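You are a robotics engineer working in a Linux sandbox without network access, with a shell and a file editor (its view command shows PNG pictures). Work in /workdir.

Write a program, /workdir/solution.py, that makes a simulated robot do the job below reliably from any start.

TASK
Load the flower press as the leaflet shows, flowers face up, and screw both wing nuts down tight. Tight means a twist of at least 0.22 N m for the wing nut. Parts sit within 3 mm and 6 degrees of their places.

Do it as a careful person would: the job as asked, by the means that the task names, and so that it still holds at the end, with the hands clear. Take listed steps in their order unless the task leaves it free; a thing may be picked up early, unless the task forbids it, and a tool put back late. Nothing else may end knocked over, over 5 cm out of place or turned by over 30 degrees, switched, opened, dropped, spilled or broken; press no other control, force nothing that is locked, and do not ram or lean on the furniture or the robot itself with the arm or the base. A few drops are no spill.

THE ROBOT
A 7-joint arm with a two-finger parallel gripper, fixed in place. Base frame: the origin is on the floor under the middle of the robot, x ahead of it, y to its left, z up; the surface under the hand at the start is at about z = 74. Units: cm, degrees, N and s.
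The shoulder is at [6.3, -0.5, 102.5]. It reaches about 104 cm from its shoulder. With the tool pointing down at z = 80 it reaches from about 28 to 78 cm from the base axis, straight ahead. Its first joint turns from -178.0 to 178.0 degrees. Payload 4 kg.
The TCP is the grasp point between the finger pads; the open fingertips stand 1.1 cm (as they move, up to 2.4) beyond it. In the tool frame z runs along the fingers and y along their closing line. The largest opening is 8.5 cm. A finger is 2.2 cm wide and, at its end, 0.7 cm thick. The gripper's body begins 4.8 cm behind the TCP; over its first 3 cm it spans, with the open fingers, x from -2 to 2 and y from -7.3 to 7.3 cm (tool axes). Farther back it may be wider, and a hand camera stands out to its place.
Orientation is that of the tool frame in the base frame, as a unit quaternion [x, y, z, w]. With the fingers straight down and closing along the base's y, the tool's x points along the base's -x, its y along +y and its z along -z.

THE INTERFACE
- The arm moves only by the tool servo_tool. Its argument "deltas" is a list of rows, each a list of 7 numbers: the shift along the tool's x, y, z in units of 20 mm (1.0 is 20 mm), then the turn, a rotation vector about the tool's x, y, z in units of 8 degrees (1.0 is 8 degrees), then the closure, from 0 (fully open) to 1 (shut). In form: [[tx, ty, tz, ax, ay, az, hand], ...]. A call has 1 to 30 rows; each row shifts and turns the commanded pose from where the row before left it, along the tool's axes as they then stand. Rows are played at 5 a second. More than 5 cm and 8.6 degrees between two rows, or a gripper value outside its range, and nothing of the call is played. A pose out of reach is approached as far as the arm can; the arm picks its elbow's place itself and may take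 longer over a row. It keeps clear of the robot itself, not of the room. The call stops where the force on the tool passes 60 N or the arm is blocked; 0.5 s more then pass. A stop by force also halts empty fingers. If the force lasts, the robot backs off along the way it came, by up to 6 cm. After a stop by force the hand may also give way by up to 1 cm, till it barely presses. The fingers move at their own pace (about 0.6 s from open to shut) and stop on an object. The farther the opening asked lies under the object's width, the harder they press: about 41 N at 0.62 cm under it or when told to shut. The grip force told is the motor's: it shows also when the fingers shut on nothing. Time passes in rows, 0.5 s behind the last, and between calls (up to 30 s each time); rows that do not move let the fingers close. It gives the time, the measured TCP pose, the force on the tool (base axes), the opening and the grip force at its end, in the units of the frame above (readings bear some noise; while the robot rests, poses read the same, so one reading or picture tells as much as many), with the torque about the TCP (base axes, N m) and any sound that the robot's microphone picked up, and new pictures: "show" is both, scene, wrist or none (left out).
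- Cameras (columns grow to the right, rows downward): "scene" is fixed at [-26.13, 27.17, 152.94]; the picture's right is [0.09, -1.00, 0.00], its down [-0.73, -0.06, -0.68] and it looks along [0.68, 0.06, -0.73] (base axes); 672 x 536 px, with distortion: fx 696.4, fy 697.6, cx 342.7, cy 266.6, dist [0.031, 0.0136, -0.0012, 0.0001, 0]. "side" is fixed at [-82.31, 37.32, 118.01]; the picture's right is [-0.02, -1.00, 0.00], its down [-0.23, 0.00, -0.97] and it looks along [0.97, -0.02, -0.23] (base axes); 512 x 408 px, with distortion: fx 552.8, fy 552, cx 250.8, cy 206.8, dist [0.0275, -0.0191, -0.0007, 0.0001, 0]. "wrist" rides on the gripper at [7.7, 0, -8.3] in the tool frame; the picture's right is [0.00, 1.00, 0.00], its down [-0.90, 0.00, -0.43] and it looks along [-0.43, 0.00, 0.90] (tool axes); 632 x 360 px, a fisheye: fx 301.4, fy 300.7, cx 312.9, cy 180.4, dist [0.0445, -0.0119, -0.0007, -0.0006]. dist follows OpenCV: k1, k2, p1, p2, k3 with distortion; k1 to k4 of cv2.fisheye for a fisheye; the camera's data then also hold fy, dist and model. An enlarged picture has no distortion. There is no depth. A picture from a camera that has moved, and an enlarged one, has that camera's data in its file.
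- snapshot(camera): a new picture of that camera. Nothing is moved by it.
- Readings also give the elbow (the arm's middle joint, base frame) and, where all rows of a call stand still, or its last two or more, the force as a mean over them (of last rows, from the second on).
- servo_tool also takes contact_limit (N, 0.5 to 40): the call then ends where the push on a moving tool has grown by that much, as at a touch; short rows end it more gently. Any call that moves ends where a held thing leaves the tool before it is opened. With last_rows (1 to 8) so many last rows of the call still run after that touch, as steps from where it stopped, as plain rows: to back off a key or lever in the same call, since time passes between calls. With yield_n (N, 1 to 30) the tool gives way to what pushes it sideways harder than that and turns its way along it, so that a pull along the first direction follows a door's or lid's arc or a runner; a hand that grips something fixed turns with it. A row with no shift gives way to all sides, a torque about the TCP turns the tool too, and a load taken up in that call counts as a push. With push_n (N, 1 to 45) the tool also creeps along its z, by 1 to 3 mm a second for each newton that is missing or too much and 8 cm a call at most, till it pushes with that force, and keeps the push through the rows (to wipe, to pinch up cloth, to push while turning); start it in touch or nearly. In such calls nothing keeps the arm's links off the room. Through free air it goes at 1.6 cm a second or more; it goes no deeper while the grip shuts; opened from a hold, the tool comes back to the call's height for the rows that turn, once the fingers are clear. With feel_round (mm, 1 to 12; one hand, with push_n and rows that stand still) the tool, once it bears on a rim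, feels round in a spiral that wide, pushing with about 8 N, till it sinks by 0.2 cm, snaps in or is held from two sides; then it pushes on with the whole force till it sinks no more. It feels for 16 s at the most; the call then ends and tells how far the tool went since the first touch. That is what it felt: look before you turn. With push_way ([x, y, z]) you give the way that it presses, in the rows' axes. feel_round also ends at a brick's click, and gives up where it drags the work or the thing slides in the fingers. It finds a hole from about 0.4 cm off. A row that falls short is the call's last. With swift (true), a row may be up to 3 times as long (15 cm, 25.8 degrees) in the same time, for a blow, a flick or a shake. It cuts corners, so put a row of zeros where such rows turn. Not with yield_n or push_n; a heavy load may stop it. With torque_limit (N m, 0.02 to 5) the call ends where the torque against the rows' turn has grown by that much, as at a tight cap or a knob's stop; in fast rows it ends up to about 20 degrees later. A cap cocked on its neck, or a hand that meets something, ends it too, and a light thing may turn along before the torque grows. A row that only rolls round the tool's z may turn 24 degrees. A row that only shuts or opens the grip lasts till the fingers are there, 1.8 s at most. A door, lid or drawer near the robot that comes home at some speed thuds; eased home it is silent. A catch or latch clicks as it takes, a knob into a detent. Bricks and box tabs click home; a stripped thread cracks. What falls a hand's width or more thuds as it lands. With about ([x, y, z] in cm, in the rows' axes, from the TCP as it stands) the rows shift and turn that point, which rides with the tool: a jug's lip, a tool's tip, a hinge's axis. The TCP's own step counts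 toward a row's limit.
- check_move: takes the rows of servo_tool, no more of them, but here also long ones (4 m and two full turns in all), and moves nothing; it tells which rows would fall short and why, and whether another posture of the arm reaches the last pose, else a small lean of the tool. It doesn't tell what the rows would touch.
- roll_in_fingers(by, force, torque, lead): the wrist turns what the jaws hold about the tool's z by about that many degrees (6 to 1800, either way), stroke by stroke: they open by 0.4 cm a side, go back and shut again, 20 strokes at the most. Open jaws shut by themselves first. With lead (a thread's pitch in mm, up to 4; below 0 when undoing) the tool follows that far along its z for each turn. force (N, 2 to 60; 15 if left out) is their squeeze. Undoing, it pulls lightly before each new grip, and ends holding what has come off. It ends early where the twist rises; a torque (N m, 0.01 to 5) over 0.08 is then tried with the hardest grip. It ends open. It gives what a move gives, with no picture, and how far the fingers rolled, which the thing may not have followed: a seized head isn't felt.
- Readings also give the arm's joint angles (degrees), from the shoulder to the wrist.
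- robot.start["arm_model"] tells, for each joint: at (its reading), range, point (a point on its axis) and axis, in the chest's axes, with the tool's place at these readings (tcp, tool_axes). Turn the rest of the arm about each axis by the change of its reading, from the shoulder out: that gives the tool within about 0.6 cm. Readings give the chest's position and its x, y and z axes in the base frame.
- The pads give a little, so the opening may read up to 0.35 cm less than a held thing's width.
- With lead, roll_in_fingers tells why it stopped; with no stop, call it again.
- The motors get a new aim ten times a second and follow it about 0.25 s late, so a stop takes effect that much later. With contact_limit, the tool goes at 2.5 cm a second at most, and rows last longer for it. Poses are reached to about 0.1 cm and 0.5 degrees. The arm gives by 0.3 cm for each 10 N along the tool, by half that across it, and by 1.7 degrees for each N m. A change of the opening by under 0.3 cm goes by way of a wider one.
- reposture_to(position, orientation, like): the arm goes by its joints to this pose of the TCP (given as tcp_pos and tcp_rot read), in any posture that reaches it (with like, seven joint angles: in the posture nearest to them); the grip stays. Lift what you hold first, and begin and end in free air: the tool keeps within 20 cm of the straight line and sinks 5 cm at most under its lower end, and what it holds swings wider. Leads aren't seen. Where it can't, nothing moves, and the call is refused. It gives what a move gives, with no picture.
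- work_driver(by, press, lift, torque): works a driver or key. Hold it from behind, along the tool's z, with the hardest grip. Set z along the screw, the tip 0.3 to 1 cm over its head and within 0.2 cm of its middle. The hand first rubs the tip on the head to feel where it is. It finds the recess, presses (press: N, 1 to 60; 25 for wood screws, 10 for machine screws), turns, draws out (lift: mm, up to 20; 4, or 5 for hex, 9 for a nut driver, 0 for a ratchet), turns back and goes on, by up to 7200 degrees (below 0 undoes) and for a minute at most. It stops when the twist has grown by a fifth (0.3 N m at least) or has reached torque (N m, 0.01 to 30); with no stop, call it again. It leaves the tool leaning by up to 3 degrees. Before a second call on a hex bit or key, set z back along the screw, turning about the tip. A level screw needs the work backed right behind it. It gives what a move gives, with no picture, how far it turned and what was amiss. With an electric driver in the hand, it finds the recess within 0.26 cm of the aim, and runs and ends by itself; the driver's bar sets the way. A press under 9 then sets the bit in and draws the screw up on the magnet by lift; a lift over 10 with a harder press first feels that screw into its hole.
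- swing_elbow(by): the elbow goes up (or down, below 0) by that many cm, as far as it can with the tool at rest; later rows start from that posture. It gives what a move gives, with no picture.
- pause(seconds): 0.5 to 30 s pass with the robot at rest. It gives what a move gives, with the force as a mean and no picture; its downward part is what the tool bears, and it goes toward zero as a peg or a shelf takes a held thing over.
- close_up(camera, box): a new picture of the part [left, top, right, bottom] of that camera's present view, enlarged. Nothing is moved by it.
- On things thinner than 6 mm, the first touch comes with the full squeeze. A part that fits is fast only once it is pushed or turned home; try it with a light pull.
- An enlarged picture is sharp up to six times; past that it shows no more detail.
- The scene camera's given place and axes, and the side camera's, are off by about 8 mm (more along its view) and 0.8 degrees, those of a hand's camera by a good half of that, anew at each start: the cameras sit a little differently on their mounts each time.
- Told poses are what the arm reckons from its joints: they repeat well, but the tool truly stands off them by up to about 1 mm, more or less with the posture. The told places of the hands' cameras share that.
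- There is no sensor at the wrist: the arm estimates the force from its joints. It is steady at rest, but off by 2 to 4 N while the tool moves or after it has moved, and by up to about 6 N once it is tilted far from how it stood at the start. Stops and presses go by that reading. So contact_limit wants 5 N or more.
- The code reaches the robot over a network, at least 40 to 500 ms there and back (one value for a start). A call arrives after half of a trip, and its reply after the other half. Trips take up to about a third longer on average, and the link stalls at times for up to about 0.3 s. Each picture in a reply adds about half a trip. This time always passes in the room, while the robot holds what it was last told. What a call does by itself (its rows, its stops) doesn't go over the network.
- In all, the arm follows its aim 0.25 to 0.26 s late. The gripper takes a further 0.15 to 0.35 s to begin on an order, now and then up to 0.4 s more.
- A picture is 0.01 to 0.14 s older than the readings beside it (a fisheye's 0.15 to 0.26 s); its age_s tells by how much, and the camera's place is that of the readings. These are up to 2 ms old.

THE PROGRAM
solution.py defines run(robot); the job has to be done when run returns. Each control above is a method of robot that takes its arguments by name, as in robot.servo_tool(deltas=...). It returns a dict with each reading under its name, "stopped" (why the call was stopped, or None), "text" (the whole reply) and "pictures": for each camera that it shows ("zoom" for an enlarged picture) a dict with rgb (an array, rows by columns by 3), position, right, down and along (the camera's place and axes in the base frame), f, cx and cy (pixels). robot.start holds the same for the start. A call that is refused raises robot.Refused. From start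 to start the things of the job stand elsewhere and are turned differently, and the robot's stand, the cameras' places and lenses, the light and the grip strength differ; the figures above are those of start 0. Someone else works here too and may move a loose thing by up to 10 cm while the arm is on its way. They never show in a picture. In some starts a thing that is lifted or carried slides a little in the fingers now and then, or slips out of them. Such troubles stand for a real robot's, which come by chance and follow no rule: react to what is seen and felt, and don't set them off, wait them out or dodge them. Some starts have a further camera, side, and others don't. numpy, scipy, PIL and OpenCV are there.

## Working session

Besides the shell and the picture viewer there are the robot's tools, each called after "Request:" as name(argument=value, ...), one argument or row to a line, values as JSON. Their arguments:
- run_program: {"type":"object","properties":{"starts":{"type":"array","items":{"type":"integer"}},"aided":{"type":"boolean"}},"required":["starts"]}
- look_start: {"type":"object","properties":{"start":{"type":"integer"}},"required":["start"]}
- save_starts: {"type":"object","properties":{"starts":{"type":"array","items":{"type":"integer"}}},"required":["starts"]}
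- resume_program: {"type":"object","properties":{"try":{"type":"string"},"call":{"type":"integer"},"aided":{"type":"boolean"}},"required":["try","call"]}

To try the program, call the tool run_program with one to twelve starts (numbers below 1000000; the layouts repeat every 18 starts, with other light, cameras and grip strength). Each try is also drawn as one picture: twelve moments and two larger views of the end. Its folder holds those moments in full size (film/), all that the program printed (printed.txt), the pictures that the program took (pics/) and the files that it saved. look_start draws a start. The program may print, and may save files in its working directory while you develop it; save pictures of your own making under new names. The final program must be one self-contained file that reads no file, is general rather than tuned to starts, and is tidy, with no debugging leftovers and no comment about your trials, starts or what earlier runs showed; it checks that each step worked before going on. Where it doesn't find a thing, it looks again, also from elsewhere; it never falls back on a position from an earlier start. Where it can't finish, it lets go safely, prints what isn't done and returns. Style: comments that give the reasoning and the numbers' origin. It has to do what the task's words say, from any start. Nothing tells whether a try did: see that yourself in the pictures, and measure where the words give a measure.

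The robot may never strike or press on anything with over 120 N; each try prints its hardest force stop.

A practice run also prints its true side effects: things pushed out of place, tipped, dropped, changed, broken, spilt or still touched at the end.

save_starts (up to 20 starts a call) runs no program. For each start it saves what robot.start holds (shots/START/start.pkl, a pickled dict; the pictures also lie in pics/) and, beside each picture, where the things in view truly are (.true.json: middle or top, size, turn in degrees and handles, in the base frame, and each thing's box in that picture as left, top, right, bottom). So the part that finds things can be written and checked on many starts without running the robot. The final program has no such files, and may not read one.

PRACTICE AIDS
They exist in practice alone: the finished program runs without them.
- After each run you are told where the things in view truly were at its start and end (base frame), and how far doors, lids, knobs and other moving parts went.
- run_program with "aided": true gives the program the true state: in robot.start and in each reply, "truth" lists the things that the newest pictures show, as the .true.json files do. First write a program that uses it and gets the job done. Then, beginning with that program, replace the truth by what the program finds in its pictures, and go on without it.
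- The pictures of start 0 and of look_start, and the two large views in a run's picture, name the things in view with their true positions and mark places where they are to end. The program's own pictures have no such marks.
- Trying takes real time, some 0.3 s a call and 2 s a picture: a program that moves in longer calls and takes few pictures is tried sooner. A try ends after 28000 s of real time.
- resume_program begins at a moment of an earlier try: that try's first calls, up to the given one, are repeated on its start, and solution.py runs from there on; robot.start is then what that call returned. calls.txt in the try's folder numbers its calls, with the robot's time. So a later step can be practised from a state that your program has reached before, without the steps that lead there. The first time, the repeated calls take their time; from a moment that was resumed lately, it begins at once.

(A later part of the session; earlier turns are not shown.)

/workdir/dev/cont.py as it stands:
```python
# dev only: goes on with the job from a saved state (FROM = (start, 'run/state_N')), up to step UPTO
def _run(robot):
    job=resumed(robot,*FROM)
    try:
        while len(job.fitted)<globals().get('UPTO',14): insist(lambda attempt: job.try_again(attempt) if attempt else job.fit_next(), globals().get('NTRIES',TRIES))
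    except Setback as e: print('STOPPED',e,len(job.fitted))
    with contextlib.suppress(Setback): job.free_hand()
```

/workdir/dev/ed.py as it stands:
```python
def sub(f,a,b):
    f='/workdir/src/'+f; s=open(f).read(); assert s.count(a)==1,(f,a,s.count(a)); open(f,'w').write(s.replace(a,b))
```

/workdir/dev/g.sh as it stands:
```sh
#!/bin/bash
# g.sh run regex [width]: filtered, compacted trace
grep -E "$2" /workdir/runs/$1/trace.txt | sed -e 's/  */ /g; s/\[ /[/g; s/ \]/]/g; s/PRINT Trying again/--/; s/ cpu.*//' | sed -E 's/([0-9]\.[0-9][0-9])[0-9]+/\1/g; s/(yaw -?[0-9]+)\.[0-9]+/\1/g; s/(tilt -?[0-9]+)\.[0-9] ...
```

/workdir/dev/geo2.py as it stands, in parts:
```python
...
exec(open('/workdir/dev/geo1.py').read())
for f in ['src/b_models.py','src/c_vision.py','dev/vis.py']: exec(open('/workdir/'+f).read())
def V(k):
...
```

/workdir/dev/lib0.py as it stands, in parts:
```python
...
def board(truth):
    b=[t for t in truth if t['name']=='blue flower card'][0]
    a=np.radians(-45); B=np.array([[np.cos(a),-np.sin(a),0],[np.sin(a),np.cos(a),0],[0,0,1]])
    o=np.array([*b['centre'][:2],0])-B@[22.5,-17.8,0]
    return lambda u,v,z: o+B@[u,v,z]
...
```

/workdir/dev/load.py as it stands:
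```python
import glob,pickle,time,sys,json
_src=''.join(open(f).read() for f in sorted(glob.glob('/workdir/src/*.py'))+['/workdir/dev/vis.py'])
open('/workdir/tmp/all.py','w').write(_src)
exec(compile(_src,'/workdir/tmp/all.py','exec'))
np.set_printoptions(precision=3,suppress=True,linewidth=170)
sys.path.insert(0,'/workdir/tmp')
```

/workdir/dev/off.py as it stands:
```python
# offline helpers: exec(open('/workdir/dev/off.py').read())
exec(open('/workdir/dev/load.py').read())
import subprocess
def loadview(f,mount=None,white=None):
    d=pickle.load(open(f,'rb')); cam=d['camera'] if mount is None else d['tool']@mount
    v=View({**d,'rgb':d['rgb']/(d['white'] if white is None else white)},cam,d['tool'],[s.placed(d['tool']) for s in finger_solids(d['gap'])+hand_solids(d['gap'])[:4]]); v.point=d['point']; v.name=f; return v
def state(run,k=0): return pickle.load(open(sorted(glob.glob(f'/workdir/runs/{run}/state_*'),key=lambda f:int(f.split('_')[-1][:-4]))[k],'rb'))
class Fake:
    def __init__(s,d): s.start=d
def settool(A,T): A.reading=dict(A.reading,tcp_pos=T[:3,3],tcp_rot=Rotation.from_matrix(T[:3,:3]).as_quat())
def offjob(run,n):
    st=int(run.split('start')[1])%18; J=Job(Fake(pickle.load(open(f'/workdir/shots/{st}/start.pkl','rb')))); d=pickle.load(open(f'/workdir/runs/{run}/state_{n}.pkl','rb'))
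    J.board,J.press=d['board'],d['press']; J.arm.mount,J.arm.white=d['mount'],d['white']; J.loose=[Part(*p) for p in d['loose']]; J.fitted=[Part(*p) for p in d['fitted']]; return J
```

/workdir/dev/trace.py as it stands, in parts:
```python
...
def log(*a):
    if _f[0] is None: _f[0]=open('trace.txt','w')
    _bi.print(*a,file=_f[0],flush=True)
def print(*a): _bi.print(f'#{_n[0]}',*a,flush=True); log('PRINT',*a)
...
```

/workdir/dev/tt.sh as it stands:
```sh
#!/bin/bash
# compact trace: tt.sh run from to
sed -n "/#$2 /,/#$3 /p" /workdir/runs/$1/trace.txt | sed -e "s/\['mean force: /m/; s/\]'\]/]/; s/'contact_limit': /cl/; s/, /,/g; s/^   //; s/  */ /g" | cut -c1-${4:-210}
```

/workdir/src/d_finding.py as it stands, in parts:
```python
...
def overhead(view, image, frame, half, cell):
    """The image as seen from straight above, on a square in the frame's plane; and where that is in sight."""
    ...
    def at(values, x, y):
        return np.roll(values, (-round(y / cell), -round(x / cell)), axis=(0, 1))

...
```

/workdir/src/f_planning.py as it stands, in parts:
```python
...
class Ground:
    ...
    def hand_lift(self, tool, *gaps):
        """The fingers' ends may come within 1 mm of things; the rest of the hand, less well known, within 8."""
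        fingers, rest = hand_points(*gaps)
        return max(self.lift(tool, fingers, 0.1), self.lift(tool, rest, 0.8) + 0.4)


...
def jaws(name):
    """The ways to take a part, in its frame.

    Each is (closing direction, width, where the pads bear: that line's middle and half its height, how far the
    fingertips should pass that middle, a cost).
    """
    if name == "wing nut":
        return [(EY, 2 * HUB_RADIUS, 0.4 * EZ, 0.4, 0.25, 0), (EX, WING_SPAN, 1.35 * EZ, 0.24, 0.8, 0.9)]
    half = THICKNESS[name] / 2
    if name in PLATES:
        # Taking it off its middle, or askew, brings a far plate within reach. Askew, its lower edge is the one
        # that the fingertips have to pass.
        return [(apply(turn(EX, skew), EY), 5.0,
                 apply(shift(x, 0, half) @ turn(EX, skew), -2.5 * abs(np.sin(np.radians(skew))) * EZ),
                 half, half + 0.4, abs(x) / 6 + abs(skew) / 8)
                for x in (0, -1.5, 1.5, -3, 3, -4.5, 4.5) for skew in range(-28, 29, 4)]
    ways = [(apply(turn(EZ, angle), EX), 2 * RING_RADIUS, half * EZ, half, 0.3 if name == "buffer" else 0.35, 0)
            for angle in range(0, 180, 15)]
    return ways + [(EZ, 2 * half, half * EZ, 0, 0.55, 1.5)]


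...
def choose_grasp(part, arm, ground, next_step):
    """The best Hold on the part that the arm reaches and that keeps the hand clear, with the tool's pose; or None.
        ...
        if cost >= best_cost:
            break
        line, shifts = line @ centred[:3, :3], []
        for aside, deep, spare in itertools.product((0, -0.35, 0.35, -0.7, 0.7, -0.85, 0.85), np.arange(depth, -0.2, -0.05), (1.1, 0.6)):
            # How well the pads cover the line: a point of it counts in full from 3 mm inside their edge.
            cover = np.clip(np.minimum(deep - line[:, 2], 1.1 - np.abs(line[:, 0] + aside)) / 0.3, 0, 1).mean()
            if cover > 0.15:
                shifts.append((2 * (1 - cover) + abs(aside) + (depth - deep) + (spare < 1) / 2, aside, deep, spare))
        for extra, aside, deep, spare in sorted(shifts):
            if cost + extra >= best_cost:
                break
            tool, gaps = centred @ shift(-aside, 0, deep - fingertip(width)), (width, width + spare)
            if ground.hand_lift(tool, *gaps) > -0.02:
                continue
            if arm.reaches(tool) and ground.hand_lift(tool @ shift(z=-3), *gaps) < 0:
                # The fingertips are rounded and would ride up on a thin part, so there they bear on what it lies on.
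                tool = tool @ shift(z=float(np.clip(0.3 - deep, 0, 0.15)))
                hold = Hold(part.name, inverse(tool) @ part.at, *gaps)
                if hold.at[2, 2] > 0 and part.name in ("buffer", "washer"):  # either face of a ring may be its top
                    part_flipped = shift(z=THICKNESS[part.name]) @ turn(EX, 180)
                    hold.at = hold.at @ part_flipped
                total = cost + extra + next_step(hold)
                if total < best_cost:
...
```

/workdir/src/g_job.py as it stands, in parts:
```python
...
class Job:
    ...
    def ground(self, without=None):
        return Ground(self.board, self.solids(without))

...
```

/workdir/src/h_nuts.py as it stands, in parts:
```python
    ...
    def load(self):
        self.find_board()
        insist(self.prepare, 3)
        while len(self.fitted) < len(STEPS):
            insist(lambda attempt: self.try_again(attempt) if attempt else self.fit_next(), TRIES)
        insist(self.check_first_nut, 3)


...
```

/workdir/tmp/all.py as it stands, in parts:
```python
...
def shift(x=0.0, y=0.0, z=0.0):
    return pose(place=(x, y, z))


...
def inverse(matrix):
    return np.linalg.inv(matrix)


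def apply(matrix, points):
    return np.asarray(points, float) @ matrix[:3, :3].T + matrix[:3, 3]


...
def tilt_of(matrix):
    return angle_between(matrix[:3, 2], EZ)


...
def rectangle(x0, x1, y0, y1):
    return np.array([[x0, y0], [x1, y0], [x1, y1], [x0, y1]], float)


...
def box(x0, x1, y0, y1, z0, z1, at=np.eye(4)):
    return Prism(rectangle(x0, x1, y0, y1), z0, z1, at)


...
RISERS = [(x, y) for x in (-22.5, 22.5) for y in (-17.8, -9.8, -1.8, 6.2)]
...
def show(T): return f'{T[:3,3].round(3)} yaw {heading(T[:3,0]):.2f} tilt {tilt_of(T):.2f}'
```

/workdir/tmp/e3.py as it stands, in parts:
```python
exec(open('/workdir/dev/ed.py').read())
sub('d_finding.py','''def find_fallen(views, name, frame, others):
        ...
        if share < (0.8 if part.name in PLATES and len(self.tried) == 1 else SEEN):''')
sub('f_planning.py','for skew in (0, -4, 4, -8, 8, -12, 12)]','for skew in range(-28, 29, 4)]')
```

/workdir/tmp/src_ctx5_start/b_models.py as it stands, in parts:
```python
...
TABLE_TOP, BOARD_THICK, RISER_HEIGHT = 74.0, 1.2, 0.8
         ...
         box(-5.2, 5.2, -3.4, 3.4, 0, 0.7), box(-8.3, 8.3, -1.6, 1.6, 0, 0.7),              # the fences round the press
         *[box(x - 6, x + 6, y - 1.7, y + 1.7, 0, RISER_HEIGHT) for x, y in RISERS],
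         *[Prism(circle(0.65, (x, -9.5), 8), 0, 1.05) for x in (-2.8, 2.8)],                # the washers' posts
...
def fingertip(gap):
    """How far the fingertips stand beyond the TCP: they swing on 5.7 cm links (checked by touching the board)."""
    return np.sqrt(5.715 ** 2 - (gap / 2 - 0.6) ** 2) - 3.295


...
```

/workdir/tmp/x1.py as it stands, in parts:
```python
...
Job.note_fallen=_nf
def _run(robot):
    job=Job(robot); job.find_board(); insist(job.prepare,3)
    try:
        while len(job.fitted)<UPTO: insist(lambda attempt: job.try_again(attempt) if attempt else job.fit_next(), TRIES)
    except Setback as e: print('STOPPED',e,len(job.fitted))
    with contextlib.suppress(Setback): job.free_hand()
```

Request:
run_program(
  starts=[1,2,5,6],
  aided=true,
)

```text
start 1: the program ran to its end; ended at 756 s after 390 calls; force stops 0; side effects: none; picture: runs/021_start1/film.png
truly, at the start (base frame, cm): felt pad middle [24.9, 39.0, 76.2], turned -45.0 degrees; yellow flower card middle [62.4, 12.9, 76.1], turned -45.0 degrees; felt pad middle [30.5, 44.7, 76.2], turned -45.0 degrees; blue flower card middle [56.7, 7.2, 76.1], turned -45.0 degrees; felt pad middle [36.2, 50.3, 76.2], turned -45.0 degrees; pink flower card middle [68.0, 18.5, 76.1], turned -45.0 degrees; felt pad middle [41.9, 56.0, 76.2], turned -45.0 degrees; press lid middle [73.7, 24.2, 76.5], turned -45.0 degrees; rubber buffer middle [50.7, 45.7, 75.6], turned 125.0 degrees; washer middle [44.7, 31.0, 76.2], turned 135.0 degrees; rubber buffer middle [60.5, 39.0, 75.6], turned -86.0 degrees; washer middle [48.6, 27.0, 76.2], turned 135.0 degrees; wing nut middle [36.2, 30.8, 76.1], turned -176.0 degrees; wing nut middle [73.4, 10.3, 76.1], turned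 -140.0 degrees; press base middle [53.4, 35.7, 78.5], turned -45.0 degrees; press board middle [56.9, 39.2, 75.1], turned -45.0 degrees
truly, at the end (base frame, cm): felt pad middle [53.4, 35.6, 78.8], turned -45.0 degrees; yellow flower card middle [53.4, 35.6, 77.1], turned -45.0 degrees; felt pad middle [53.3, 35.7, 78.1], turned -45.0 degrees; blue flower card middle [53.3, 35.7, 77.8], turned -45.0 degrees; felt pad middle [53.5, 35.6, 76.8], turned -45.0 degrees; pink flower card middle [53.5, 35.7, 78.5], turned -45.0 degrees; felt pad middle [53.4, 35.6, 77.5], turned -45.0 degrees; press lid middle [53.3, 35.6, 79.5], turned -45.0 degrees; rubber buffer middle [50.7, 45.8, 75.6], turned 125.0 degrees; washer middle [44.7, 31.0, 76.2], turned 135.0 degrees; rubber buffer middle [60.5, 39.0, 75.6], turned -86.0 degrees; washer middle [48.6, 27.0, 76.2], turned 135.0 degrees; wing nut middle [36.2, 30.8, 76.1], turned -176.0 degrees; wing nut middle [73.4, 10.3, 76.1], turned -140.0 degrees; press base middle [53.4, 35.7, 78.5], turned -45.0 degrees; press board middle [56.9, 39.3, 75.1], turned -45.0 degrees
#56 Trying again: the arm stopped short (None).
#59 Trying again: the arm stopped short (stopped in row 10: the held thing left the tool; the commanded pose is now the measured one).
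#112 Trying again: the arm stopped short (None).
#166 Trying again: the arm stopped short (None).
#169 Trying again: the arm stopped short (stopped in row 10: the held thing left the tool; the commanded pose is now the measured one).
#219 Trying again: the arm stopped short (None).
#270 Trying again: the felt pad has slipped from the fingers.
#288 Trying again: the pink card has slipped from the fingers.
#304 Trying again: the felt pad has slipped from the fingers.
#319 Trying again: the arm stopped short (None).
#347 Trying again: the arm stopped short (stopped in row 11: the held thing left the tool; the commanded pose is now the measured one).
#390 end cpu 133

start 2: the program ran to its end; ended at 1144 s after 532 calls; force stops 0; side effects: none; picture: runs/021_start2/film.png
truly, at the start (base frame, cm): felt pad middle [21.4, 49.6, 76.2], turned -45.0 degrees; yellow flower card middle [58.8, 23.5, 76.1], turned -45.0 degrees; felt pad middle [27.0, 55.3, 76.2], turned -45.0 degrees; blue flower card middle [53.2, 17.8, 76.1], turned -45.0 degrees; felt pad middle [32.7, 61.0, 76.2], turned -45.0 degrees; pink flower card middle [64.5, 29.1, 76.1], turned -45.0 degrees; felt pad middle [38.3, 66.6, 76.2], turned -45.0 degrees; press lid middle [70.1, 34.8, 76.5], turned -45.0 degrees; rubber buffer middle [29.1, 39.4, 75.6], turned -154.0 degrees; washer middle [41.2, 41.6, 76.2], turned 135.0 degrees; rubber buffer middle [58.8, 37.8, 75.6], turned 142.0 degrees; washer middle [45.1, 37.6, 76.2], turned 135.0 degrees; wing nut middle [35.1, 43.0, 76.1], turned -60.0 degrees; wing nut middle [47.0, 57.7, 76.1], turned 132.0 degrees
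truly, at the end (base frame, cm): felt pad middle [49.8, 46.3, 78.8], turned -45.0 degrees; yellow flower card middle [49.8, 46.2, 77.1], turned -45.0 degrees; felt pad middle [49.8, 46.2, 78.1], turned -45.0 degrees; blue flower card middle [49.8, 46.2, 77.8], turned -45.0 degrees; felt pad middle [49.7, 46.2, 76.8], turned -45.0 degrees; pink flower card middle [49.8, 46.2, 78.5], turned -45.0 degrees; felt pad middle [49.8, 46.2, 77.5], turned -45.0 degrees; press lid middle [49.9, 46.1, 79.5], turned -45.0 degrees; rubber buffer middle [29.1, 39.4, 75.6], turned -154.0 degrees; washer middle [41.2, 41.6, 76.2], turned 135.0 degrees; rubber buffer middle [58.8, 37.8, 75.6], turned 142.0 degrees; washer middle [45.1, 37.6, 76.2], turned 135.0 degrees; wing nut middle [35.1, 43.0, 76.1], turned -60.0 degrees; wing nut middle [47.0, 57.7, 76.1], turned 132.0 degrees; press base middle [49.8, 46.2, 78.5], turned -45.0 degrees; press board middle [53.4, 49.9, 75.1], turned -45.0 degrees
#55 Trying again: the arm stopped short (None).
#110 Trying again: the arm stopped short (None).
#159 Trying again: the arm stopped short (None).
#208 Trying again: the blue card has slipped from the fingers.
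#266 Trying again: the arm stopped short (None).
#313 Trying again: the arm stopped short (None).
#362 Trying again: the arm stopped short (None).
#386 Trying again: there was no room to take the felt pad.
#411 Trying again: there was no room to take the felt pad.
#490 Trying again: the arm stopped short (None).
#532 end cpu 347

start 5: the program ran to its end; ended at 880 s after 437 calls; force stops 0; side effects: none; picture: runs/021_start5/film.png
truly, at the start (base frame, cm): felt pad middle [28.4, 35.5, 76.2], turned -45.0 degrees; yellow flower card middle [65.9, 9.3, 76.1], turned -45.0 degrees; felt pad middle [34.1, 41.2, 76.2], turned -45.0 degrees; blue flower card middle [60.2, 3.7, 76.1], turned -45.0 degrees; felt pad middle [39.7, 46.8, 76.2], turned -45.0 degrees; pink flower card middle [71.6, 15.0, 76.1], turned -45.0 degrees; felt pad middle [45.4, 52.5, 76.2], turned -45.0 degrees; press lid middle [77.2, 20.6, 76.5], turned -45.0 degrees; rubber buffer middle [49.1, 39.3, 75.6], turned -25.0 degrees; washer middle [48.2, 27.4, 76.2], turned 135.0 degrees; rubber buffer middle [52.8, 19.2, 75.6], turned 145.0 degrees; washer middle [52.2, 23.5, 76.2], turned 135.0 degrees; wing nut middle [37.7, 24.8, 76.1], turned -141.0 degrees; wing nut middle [38.7, 18.0, 74.9], turned -85.0 degrees; press base middle [56.9, 32.2, 78.5], turned -45.0 degrees; press board middle [60.5, 35.7, 75.1], turned -45.0 degrees
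truly, at the end (base frame, cm): felt pad middle [56.8, 32.2, 78.8], turned -45.0 degrees; yellow flower card middle [56.9, 32.0, 77.1], turned -45.0 degrees; felt pad middle [56.8, 32.1, 78.1], turned -45.0 degrees; blue flower card middle [56.9, 32.2, 77.8], turned -45.0 degrees; felt pad middle [56.9, 32.1, 76.8], turned -45.0 degrees; pink flower card middle [56.9, 32.2, 78.5], turned -45.0 degrees; felt pad middle [56.9, 32.2, 77.5], turned -44.0 degrees; press lid middle [56.9, 32.2, 79.5], turned -45.0 degrees; rubber buffer middle [49.1, 39.3, 75.6], turned -25.0 degrees; washer middle [47.3, 26.2, 75.3], turned 151.0 degrees; rubber buffer middle [52.6, 19.1, 75.6], turned 153.0 degrees; washer middle [50.3, 23.4, 75.3], turned 109.0 degrees; wing nut middle [35.8, 24.1, 76.1], turned -60.0 degrees; wing nut middle [38.7, 18.0, 74.9], turned -85.0 degrees; press base middle [56.9, 32.1, 78.5], turned -45.0 degrees; press board middle [60.5, 35.7, 75.1], turned -45.0 degrees
#55 Trying again: the felt pad has slipped from the fingers.
#68 Trying again: the arm stopped short (None).
#133 Trying again: the felt pad has slipped from the fingers.
#151 Trying again: the blue card has slipped from the fingers.
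#200 Trying again: the arm stopped short (None).
#256 Trying again: the arm stopped short (None).
#284 Trying again: the pink card has slipped from the fingers.
#341 Trying again: the arm stopped short (None).
#388 Trying again: the arm stopped short (None).
#437 end cpu 164

start 6: the program ran to its end; ended at 771 s after 400 calls; force stops 0; side effects: none; picture: runs/021_start6/film.png
truly, at the start (base frame, cm): felt pad middle [24.9, 32.0, 76.2], turned -45.0 degrees; yellow flower card middle [62.4, 5.8, 76.1], turned -45.0 degrees; felt pad middle [30.5, 37.6, 76.2], turned -45.0 degrees; blue flower card middle [56.7, 0.1, 76.1], turned -45.0 degrees; felt pad middle [36.2, 43.3, 76.2], turned -45.0 degrees; pink flower card middle [68.0, 11.5, 76.1], turned -45.0 degrees; felt pad middle [41.9, 48.9, 76.2], turned -45.0 degrees; press lid middle [73.7, 17.1, 76.5], turned -45.0 degrees; rubber buffer middle [54.6, 12.7, 75.6], turned 134.0 degrees; washer middle [44.7, 23.9, 76.2], turned 135.0 degrees; rubber buffer middle [45.5, 15.5, 75.6], turned -54.0 degrees; washer middle [48.6, 19.9, 76.2], turned 135.0 degrees; wing nut middle [42.8, 31.2, 76.1], turned 18.0 degrees; wing nut middle [45.5, 10.5, 76.1], turned -46.0 degrees; press base middle [53.4, 28.6, 78.5], turned -45.0 degrees; press board middle [56.9, 32.2, 75.1], turned -45.0 degrees
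truly, at the end (base frame, cm): felt pad middle [53.4, 28.7, 78.8], turned -45.0 degrees; yellow flower card middle [53.3, 28.7, 77.1], turned -46.0 degrees; felt pad middle [53.4, 28.6, 78.1], turned -45.0 degrees; blue flower card middle [53.3, 28.6, 77.8], turned -45.0 degrees; felt pad middle [53.4, 28.7, 76.8], turned -45.0 degrees; pink flower card middle [53.3, 28.7, 78.5], turned -45.0 degrees; felt pad middle [53.3, 28.7, 77.5], turned -45.0 degrees; press lid middle [53.3, 28.7, 79.5], turned -45.0 degrees; rubber buffer middle [54.6, 12.7, 75.6], turned 134.0 degrees; washer middle [44.7, 23.9, 76.2], turned 135.0 degrees; rubber buffer middle [45.5, 15.5, 75.6], turned -54.0 degrees; washer middle [48.6, 19.9, 76.2], turned 135.0 degrees; wing nut middle [42.8, 31.2, 76.1], turned 18.0 degrees; wing nut middle [45.5, 10.5, 76.1], turned -46.0 degrees; press base middle [53.3, 28.7, 78.5], turned -45.0 degrees; press board middle [56.9, 32.2, 75.1], turned -45.0 degrees
#61 Trying again: the arm stopped short (None).
#118 Trying again: the yellow card has slipped from the fingers.
#135 Trying again: the arm stopped short (None).
#183 Trying again: the arm stopped short (None).
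#236 Trying again: the felt pad has slipped from the fingers.
#249 Trying again: the arm stopped short (None).
#303 Trying again: the arm stopped short (None).
#356 Trying again: the arm stopped short (None).
#400 end cpu 137
```

```bash
cd /workdir; cp -r src tmp/src_021; for s in 1 2; do echo == $s; dev/g.sh 021_start$s '^(DROPPED|TRUE|FOUND|>> (drag|lay_down)|GRASP none|!! (note_fallen|take))' 110; done
```

```text
== 1
DROPPED felt pad 9 16 [-5.26 -0.04 7.90] yaw -0 tilt 0
>> lay_down
TRUE felt pad [-10.9 -0.4 4.3] yaw 0 tilt 31
FOUND felt pad [-10.7 -0.3 4.1] 17] yaw -0 tilt 31 [67, 79]
DROPPED yellow card 2 18 [18.72 -2.86 3.27] yaw 0 tilt 0
TRUE yellow card [20.6 -6.5 1.3] yaw -1 tilt 4
FOUND yellow card [20.7 -6.5 1.1] 971] yaw -0 tilt 3 [120, 132]
DROPPED felt pad 10 17 [-5.19 -0.04 7.84] yaw 0 tilt 0
>> lay_down
TRUE felt pad [-10.8 -0.6 4.3] yaw 0 tilt 31
FOUND felt pad [-10.7 -0.5 4.1] 18] yaw -0 tilt 31 [177, 189]
DROPPED blue card 8 21 [16.61 0.17 5.79] yaw 0 tilt 0
TRUE blue card [17.5 -1.7 1.4] yaw 0 tilt 0
FOUND blue card [17.6 -1.7 1.3] .119] yaw 0 tilt 0 [227, 239]
DROPPED felt pad 16 18 [0.08 0.03 7.99] yaw 0 tilt 0
DROPPED pink card 16 16 [0.09 -0.11 8.00] yaw 0 tilt 0
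DROPPED felt pad 19 22 [0.06 -0.06 7.97] yaw -0 tilt 0
DROPPED lid 5 17 [15.99 0.01 7.95] yaw -0 tilt 0
TRUE lid [17.1 0.4 1.3] yaw -2 tilt 13
FOUND lid [17.1 0.4 1.] 54] yaw -1 tilt 12 [327, 339]
TRUE lid [15.4 -0.2 1.5] yaw -1 tilt 0
FOUND lid [15.5 -0.1 1.3] 755] yaw -0 tilt 0 [355, 367]
== 2
DROPPED felt pad 6 16 [-11.75 0.01 7.98] yaw 0 tilt 0
TRUE felt pad [-15. -0. 1.2] yaw 0 tilt 0
FOUND felt pad [-15.1 0.1 1.] 795] yaw -0 tilt 0 [63, 75]
DROPPED yellow card 10 18 [7.51 0.00 7.92] yaw -0 tilt 0
TRUE yellow card [12.5 -0.2 4.3] yaw -2 tilt 23
FOUND yellow card [12.4 -0.2 4.2] 48] yaw -1 tilt 22 [118, 130]
DROPPED felt pad 3 17 [-17.01 -0.21 3.21] yaw 0 tilt 0
TRUE felt pad [-19.4 2.9 0.9] yaw -1 tilt 10
FOUND felt pad [-19.5 3. 0.7] 06] yaw -0 tilt 11 [167, 179]
DROPPED blue card 18 21 [0.11 -0.02 7.92] yaw 0 tilt 0
TRUE blue card [1.2 -0. 7.] yaw 0 tilt 0
FOUND blue card [1.2 -0. 6.8] .67] yaw 0 tilt 0 [216, 228]
DROPPED felt pad 1 18 [-19.65 -4.98 2.73] yaw 0 tilt 0
TRUE felt pad [-21.9 -9.1 1.2] yaw 0 tilt 0
FOUND felt pad [-22. -9.1 1.1] 853] yaw -0 tilt 0 [274, 286]
DROPPED pink card 4 16 [15.91 -0.05 7.87] yaw 0 tilt 0
TRUE pink card [16.8 -0.1 1.1] yaw 0 tilt 0
FOUND pink card [16.7 -0.1 1.] .83] yaw 0 tilt 0 [321, 333]
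DROPPED felt pad 2 21 [-20.03 -10.11 2.60] yaw -0 tilt 0
TRUE felt pad [-21.2 -13.7 0.4] yaw 0 tilt 0
FOUND felt pad [-21.2 -13.7 0.2] .015] yaw 0 tilt 0 [370, 382]
GRASP none [-21.23 -13.65 0.01] yaw 0 tilt 0
>> drag_clear
!! take: there was no room to take the felt pad
TRUE felt pad [-20.7 -13.7 0.4] yaw 0 tilt 0
FOUND felt pad [-20.8 -13.6 0.3] .063] yaw 0 tilt 0 [395, 407]
GRASP none [-20.77 -13.60 0.06] yaw 0 tilt 0
>> drag_clear
!! take: there was no room to take the felt pad
TRUE felt pad [-20.2 -13.7 0.4] yaw 0 tilt 0
FOUND felt pad [-20.2 -13.6 0.2] .022] yaw 0 tilt 0 [420, 432]
DROPPED lid 12 17 [1.05 -0.13 7.94] yaw 0 tilt 0
TRUE lid [4.7 -0.1 7.] yaw 1 tilt 20
FOUND lid [4.6 -0.1 6.9] 445] yaw 0 tilt 19 [498, 510]
```

```bash
cd /workdir; for s in 5 6; do echo == $s; dev/g.sh 021_start$s '^(DROPPED|FOUND|>> (drag|lay_down)|GRASP none|!! (note_fallen|take))' 90; done; dev/tt.sh 021_start2 380 388 190; dev/tt.sh 021_start1 53 62 250
```

```text
== 5
DROPPED felt pad 15 16 [-0.02 -0.05 8.11] yaw 0 tilt 0
DROPPED yellow card 11 18 [5.27 -0.02 7.81] yaw -0 tilt 0
>> lay_down
FOUND yellow card [25.6 -9.8 1.] 848] yaw -0 tilt 0 [85, 97]
DROPPED felt pad 17 17 [-0.04 -0.06 8.01] yaw 0 tilt 0
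DROPPED blue card 19 21 [0.16 0.02 7.92] yaw -0 tilt 0
FOUND blue card [0.2 0. 6.8] 707] yaw -0 tilt 0 [159, 171]
DROPPED felt pad 2 18 [-18.62 -3.00 2.80] yaw -0 tilt 0
FOUND felt pad [-20.2 -5.6 0.3] .093] yaw 0 tilt 0 [208, 220]
DROPPED pink card 5 16 [13.85 0.09 7.90] yaw -0 tilt 0
FOUND pink card [16.4 0.3 0.8] 639] yaw 0 tilt 14 [264, 276]
!! take: the pink card has slipped from the fingers
FOUND pink card [16.5 0.3 0.8] 73] yaw -0 tilt 13 [292, 304]
DROPPED felt pad 12 21 [-9.52 -0.15 7.89] yaw 0 tilt 0
FOUND felt pad [-13.7 0.2 2.5] 06] yaw -3 tilt 11 [349, 361]
DROPPED lid 11 17 [3.30 -0.09 7.94] yaw 0 tilt 0
>> lay_down
FOUND lid [-13.9 -17.5 1.1] .567] yaw 1 tilt 4 [407, 419]
== 6
DROPPED felt pad 11 16 [-1.06 0.10 7.77] yaw -0 tilt 0
FOUND felt pad [-4.3 0. 5.9] 36] yaw -3 tilt 35 [69, 81]
DROPPED yellow card 17 18 [0.06 0.05 8.01] yaw 0 tilt 0
DROPPED felt pad 5 17 [-15.94 -0.06 7.88] yaw 0 tilt 0
FOUND felt pad [-17.1 -0.1 0.9] 703] yaw 0 tilt 16 [143, 155]
DROPPED blue card 4 21 [18.70 -5.46 2.54] yaw 0 tilt 0
FOUND blue card [20. -9.7 0.9] .788] yaw 0 tilt 0 [191, 203]
DROPPED felt pad 18 18 [0.01 -0.01 7.87] yaw -0 tilt 0
DROPPED pink card 8 16 [7.39 -0.01 7.87] yaw -0 tilt 0
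FOUND pink card [12.7 0.2 3.8] 68] yaw -0 tilt 28 [257, 269]
DROPPED felt pad 11 21 [-11.68 0.11 7.86] yaw 0 tilt 0
FOUND felt pad [-15.6 0.1 1.] 807] yaw -0 tilt 0 [311, 323]
DROPPED lid 10 18 [7.51 -0.05 7.9] yaw -0 tilt 0
FOUND lid [12.4 0.4 4.1] 08] yaw -2 tilt 29 [364, 376]
#380 look r=30
#381 t773.1 _play n=16 p[33.59,54.07,98.12] F[-0.4,4.0,1.3] T[-0.56,-0.02,0.05] gap 8.51 0.0 j[12,53,-8,83,77] m[-1.38,3.81,1.72]
#382 look r=30
>> check_plates cpu 135
TRUE felt pad [-21.2 -13.7 0.4] yaw 0.0 tilt 0
>> note_fallen felt pad cpu 136
FOUND felt pad [-21.2 -13.7 0.2] .015] yaw 0.18 tilt 0.00 [370,382]
>> fit_next cpu 139
>> take cpu 139
GRASP none [-21.233 -13.652 0.015] yaw 0.18 tilt 0.00
>> drag_clear cpu 218
#383 t805.1 _play n=1 p[33.6,54.07,98.12] F[-0.5,4.4,2.1] T[-0.6,-0.11,0.12] gap 0.0 31.4 j[12,53,-8,83,77] m[-0.65,4.28,2.07]
#384 t811.6 _play n=28 p[25.16,51.68,78.75] F[0.7,1.0,0.3] T[-0.22,0.13,0.16] gap 0.0 31.0 j[49,84,-46,61,-81] m[0.7,1.0,0.33]
#385 t813.9 _play n=11 {cl5} p[25.15,51.66,78.0] F[0.9,0.4,1.2] T[-0.1,0.13,0.16] gap 0.0 31.6 j[49,84,-46,60,-80] stopped in row 8: the force on the tool changed by as much as was asked; th
#386 t817.2 _play n=13 {'push_n': 6} p[28.25,50.42,77.98] F[-2.9,4.0,5.6] T[-0.59,0.13,0.03] gap 0.0 29.1 j[48,84,-46,60,-78] m[-3.44,4.32,6.07]
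!! take: there was no room to take the felt pad
!! fit_next: there was no room to take the felt pad
!! try_again: there was no room to take the felt pad
PRINT Trying again: there was no room to take the felt pad.
>> try_again 2 cpu 218
>> free_hand cpu 218
#387 t818.9 _play n=1 p[28.21,50.45,78.02] F[-0.5,2.4,2.2] T[-0.35,0.03,-0.03] gap 1.09 0.0 j[48,84,-46,60,-78] m[-0.12,2.26,1.86]
#388 t821.7 _play n=11 p[28.37,50.3,89.74] F[0.6,1.0,-0.2] T[-0.12,0.11,0.04] gap 1.09 0.0 j[54,78,-39,73,-83] m[0.51,0.94,-0.23]
#53 t123.5 _play n=1 p[36.28,50.31,77.55] F[-0.8,-2.8,1.9] T[0.56,-0.17,-0.05] gap 5.02 7.8 j[4,74,-4,53,79] m[-0.91,-2.73,2.02]
#54 t125.1 _play n=5 p[36.3,50.3,79.01] F[-1.4,-1.3,-0.3] T[0.35,-0.13,-0.12] gap 5.02 8.4 j[4,74,-4,55,79] m[-0.63,-0.98,-0.16]
>> thread_on 0 cpu 56
#55 t128.9 follow n=14 p[49.65,39.36,84.66] F[1.2,-2.5,1.5] T[0.4,0.21,0.04] gap 5.74 0.1 j[4,71,-3,62,95] m[1.02,-2.05,0.86]
#56 t130.4 _play n=3 p[49.65,39.37,84.66] F[1.5,-1.7,2.3] T[0.19,0.23,0.06] gap 5.02 9.9 j[4,71,-3,62,95] m[1.12,-2.06,2.25]
DROPPED felt pad 9 16 [-5.26 -0.047 7.904] yaw -0.12 tilt 0.16
!! thread_on: the arm stopped short (None)
!! fit_next: the arm stopped short (None)
PRINT Trying again: the arm stopped short (None).
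>> try_again 1 cpu 56
>> free_hand cpu 56
#57 t132.4 _play n=7 p[49.62,39.32,86.65] F[1.3,-2.0,1.1] T[0.23,0.19,-0.08] gap 5.02 9.8 j[5,70,-4,64,96] m[1.55,-2.04,0.82]
#58 look r=9
FIT 71 look_in_hand felt pad share 0.21 at [-5.179 -0.119 9.9 ] yaw -0.32 tilt 1.75 moved [ 0.036 -0.058 0.006] [-0.1 1.7 -0.2]
>> lay_down cpu 57
#59 t136.0 _play n=15 p[38.66,47.99,80.22] F[0.0,-1.3,0.0] T[0.26,-0.01,0.05] gap 4.71 0.2 j[5,74,-4,56,82] stopped in row 10: the held thing left the tool; the commanded pose is now the measured one 
!! lay_down: the arm stopped short (stopped in row 10: the held thing left the tool; the commanded pose is now the measured one)
!! free_hand: the arm stopped short (stopped in row 10: the held thing left the tool; the commanded pose is now the measured one)
!! try_again: the arm stopped short (stopped in row 10: the held thing left the tool; the commanded pose is now the measured one)
PRINT Trying again: the arm stopped short (stopped in row 10: the held thing left the tool; the commanded pose is now the measured one).
>> try_again 2 cpu 57
>> free_hand cpu 57
#60 t138.6 _play n=10 p[38.78,47.98,90.12] F[0.3,-1.6,1.4] T[0.15,-0.06,-0.04] gap 4.71 0.1 j[4,68,-3,69,81] m[0.52,-1.79,1.06]
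>> check_seated felt pad 0 2 cpu 57
#61 t139.7 _play n=1 p[38.78,47.98,90.13] F[0.5,-1.6,1.6] T[0.15,-0.01,-0.1] gap 8.51 0.2 j[4,68,-3,69,81] m[0.39,-1.54,1.38]
#62 t142.3 _play n=9 p[54.75,34.13,88.69] F[0.9,-1.3,1.8] T[0.21,0.1,0.03] gap 8.51 0.0 j[5,66,-4,68,102] m[0.52,-1.26,1.8]
```

```bash
cd /workdir; cat > tmp/o5.py <<'EOF'
exec(open('/workdir/dev/off.py').read())
d=pickle.load(open('runs/021_start2/fallen_382.pkl','rb')); ims=[]
for n in d['views']:
    v=loadview(f'runs/021_start2/views/{n:04d}.pkl')
    im,sh=overhead(v,v.rgb,d['board']@shift(-20,-8,.8),14,.05)
    im=im.clip(0,255).astype(np.uint8).copy()
    for x,y in RISERS[:4]: cv2.rectangle(im,(int((x-6+34)/.05),int((y-1.7+22)/.05)),(int((x+6+34)/.05),int((y+1.7+22)/.05)),(0,255,0),1)
    ims.append((sh.mean(),im[::-1,:,::-1]))
ims.sort(key=lambda e:-e[0]); cv2.imwrite('tmp/m.png',np.hstack([i for _,i in ims[:2]]))
EOF
python3 tmp/o5.py
```

```text
(no output)
```

View /workdir/tmp/m.png

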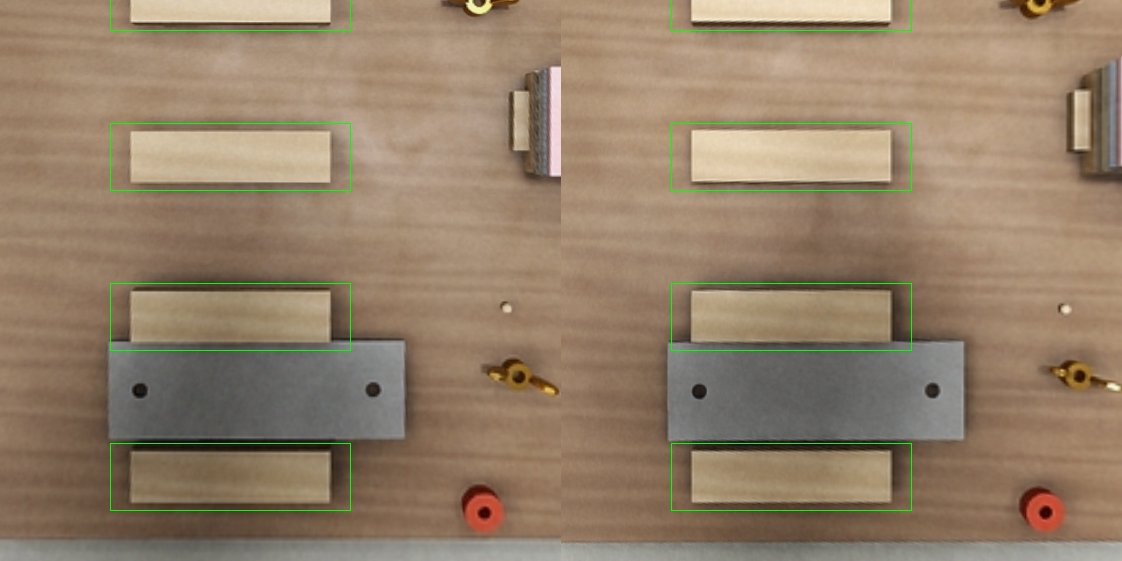

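```bash
cd /workdir; cat > tmp/e4.py <<'EOF'
exec(open('/workdir/dev/ed.py').read())
sub('b_models.py','box(x - 6, x + 6, y - 1.7, y + 1.7, 0, RISER_HEIGHT)','box(x - 5.1, x + 5.1, y - 1.35, y + 1.35, 0, RISER_HEIGHT)')
sub('f_planning.py','(0, -1.5, 1.5, -3, 3, -4.5, 4.5)','(0, -1.6, 1.6, -3.2, 3.2, -4.8, 4.8, -6.4, 6.4)')
sub('f_planning.py','''        for extra, aside, deep, spare in sorted(shifts):
            if cost + extra >= best_cost:
                break
            tool, gaps = centred @ shift(-aside, 0, deep - fingertip(width)), (width, width + spare)
            if ground.hand_lift(tool, *gaps) > -0.02:
                continue
''','''        room = {}  # how deep the fingers can go at each place and opening, as far as is known
        for extra, aside, deep, spare in sorted(shifts):
            if cost + extra >= best_cost:
                break
            if deep > room.get((aside, spare), np.inf):
                continue
            tool, gaps = centred @ shift(-aside, 0, deep - fingertip(width)), (width, width + spare)
            lift = ground.hand_lift(tool, *gaps)
            if lift > -0.02:
                room[aside, spare] = deep - lift
                continue
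''')
EOF
python3 tmp/e4.py; cat > tmp/o6.py <<'EOF'
exec(open('/workdir/dev/off.py').read())
J=offjob('021_start2',382); part=[p for p in J.loose if p.name=='felt pad'][0]
for dx in (0,-1.2):
    part.at=part.at@shift(dx); t=time.time(); g=J.ground(without=part); r=choose_grasp(part,J.arm,g,lambda h:0); print(r and show(r[0].at),time.time()-t)
part.at=J.board@shift(0,0,0); t=time.time(); print(choose_grasp(part,J.arm,J.ground(without=part),lambda h:0),time.time()-t)
EOF
python3 tmp/o6.py; python3 - <<'EOF'
s=open('/workdir/dev/inject.py').read()
s=s.replace("def _run(robot):",'''def _ns(self,views,name,attempt,_f=Job.note_small):
    if self.fitted:
        seen={}
        for v in views:
            for t in (_pk.load(open(f'views/{v.picture["n"]:04d}.pkl','rb'))['truth'] or []):
                if t['name'].split()[-1]==name.split()[-1]: seen[tuple(t['centre'])]=t
        for t in seen.values(): log('TRUE',name,apply(inverse(self.board),t['centre']).round(1),'tilt',t['tilt'])
    _f(self,views,name,attempt)
    if self.fitted:
        for p in self.loose:
            if p.name==name: log('FOUND',name,apply(inverse(self.board),p.middle).round(1),'tilt',round(tilt_of(p.at)),[v.picture['n'] for v in views][::6])
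Job.note_small=_ns
def _run(robot):''')
open('/workdir/dev/inject.py','w').write(s)
EOF
(echo "DROP=RINGS+('wing nut',); UPTO=14"; cat dev/inject.py) > tmp/x1.py; dev/exp.sh tmp/x1.py
```

```text
[6.4   0.    1.995] yaw 180.00 tilt 180.00 6.429150104522705
[-6.4    0.     1.995] yaw 180.00 tilt 180.00 6.173806667327881
None 14.364701271057129
```

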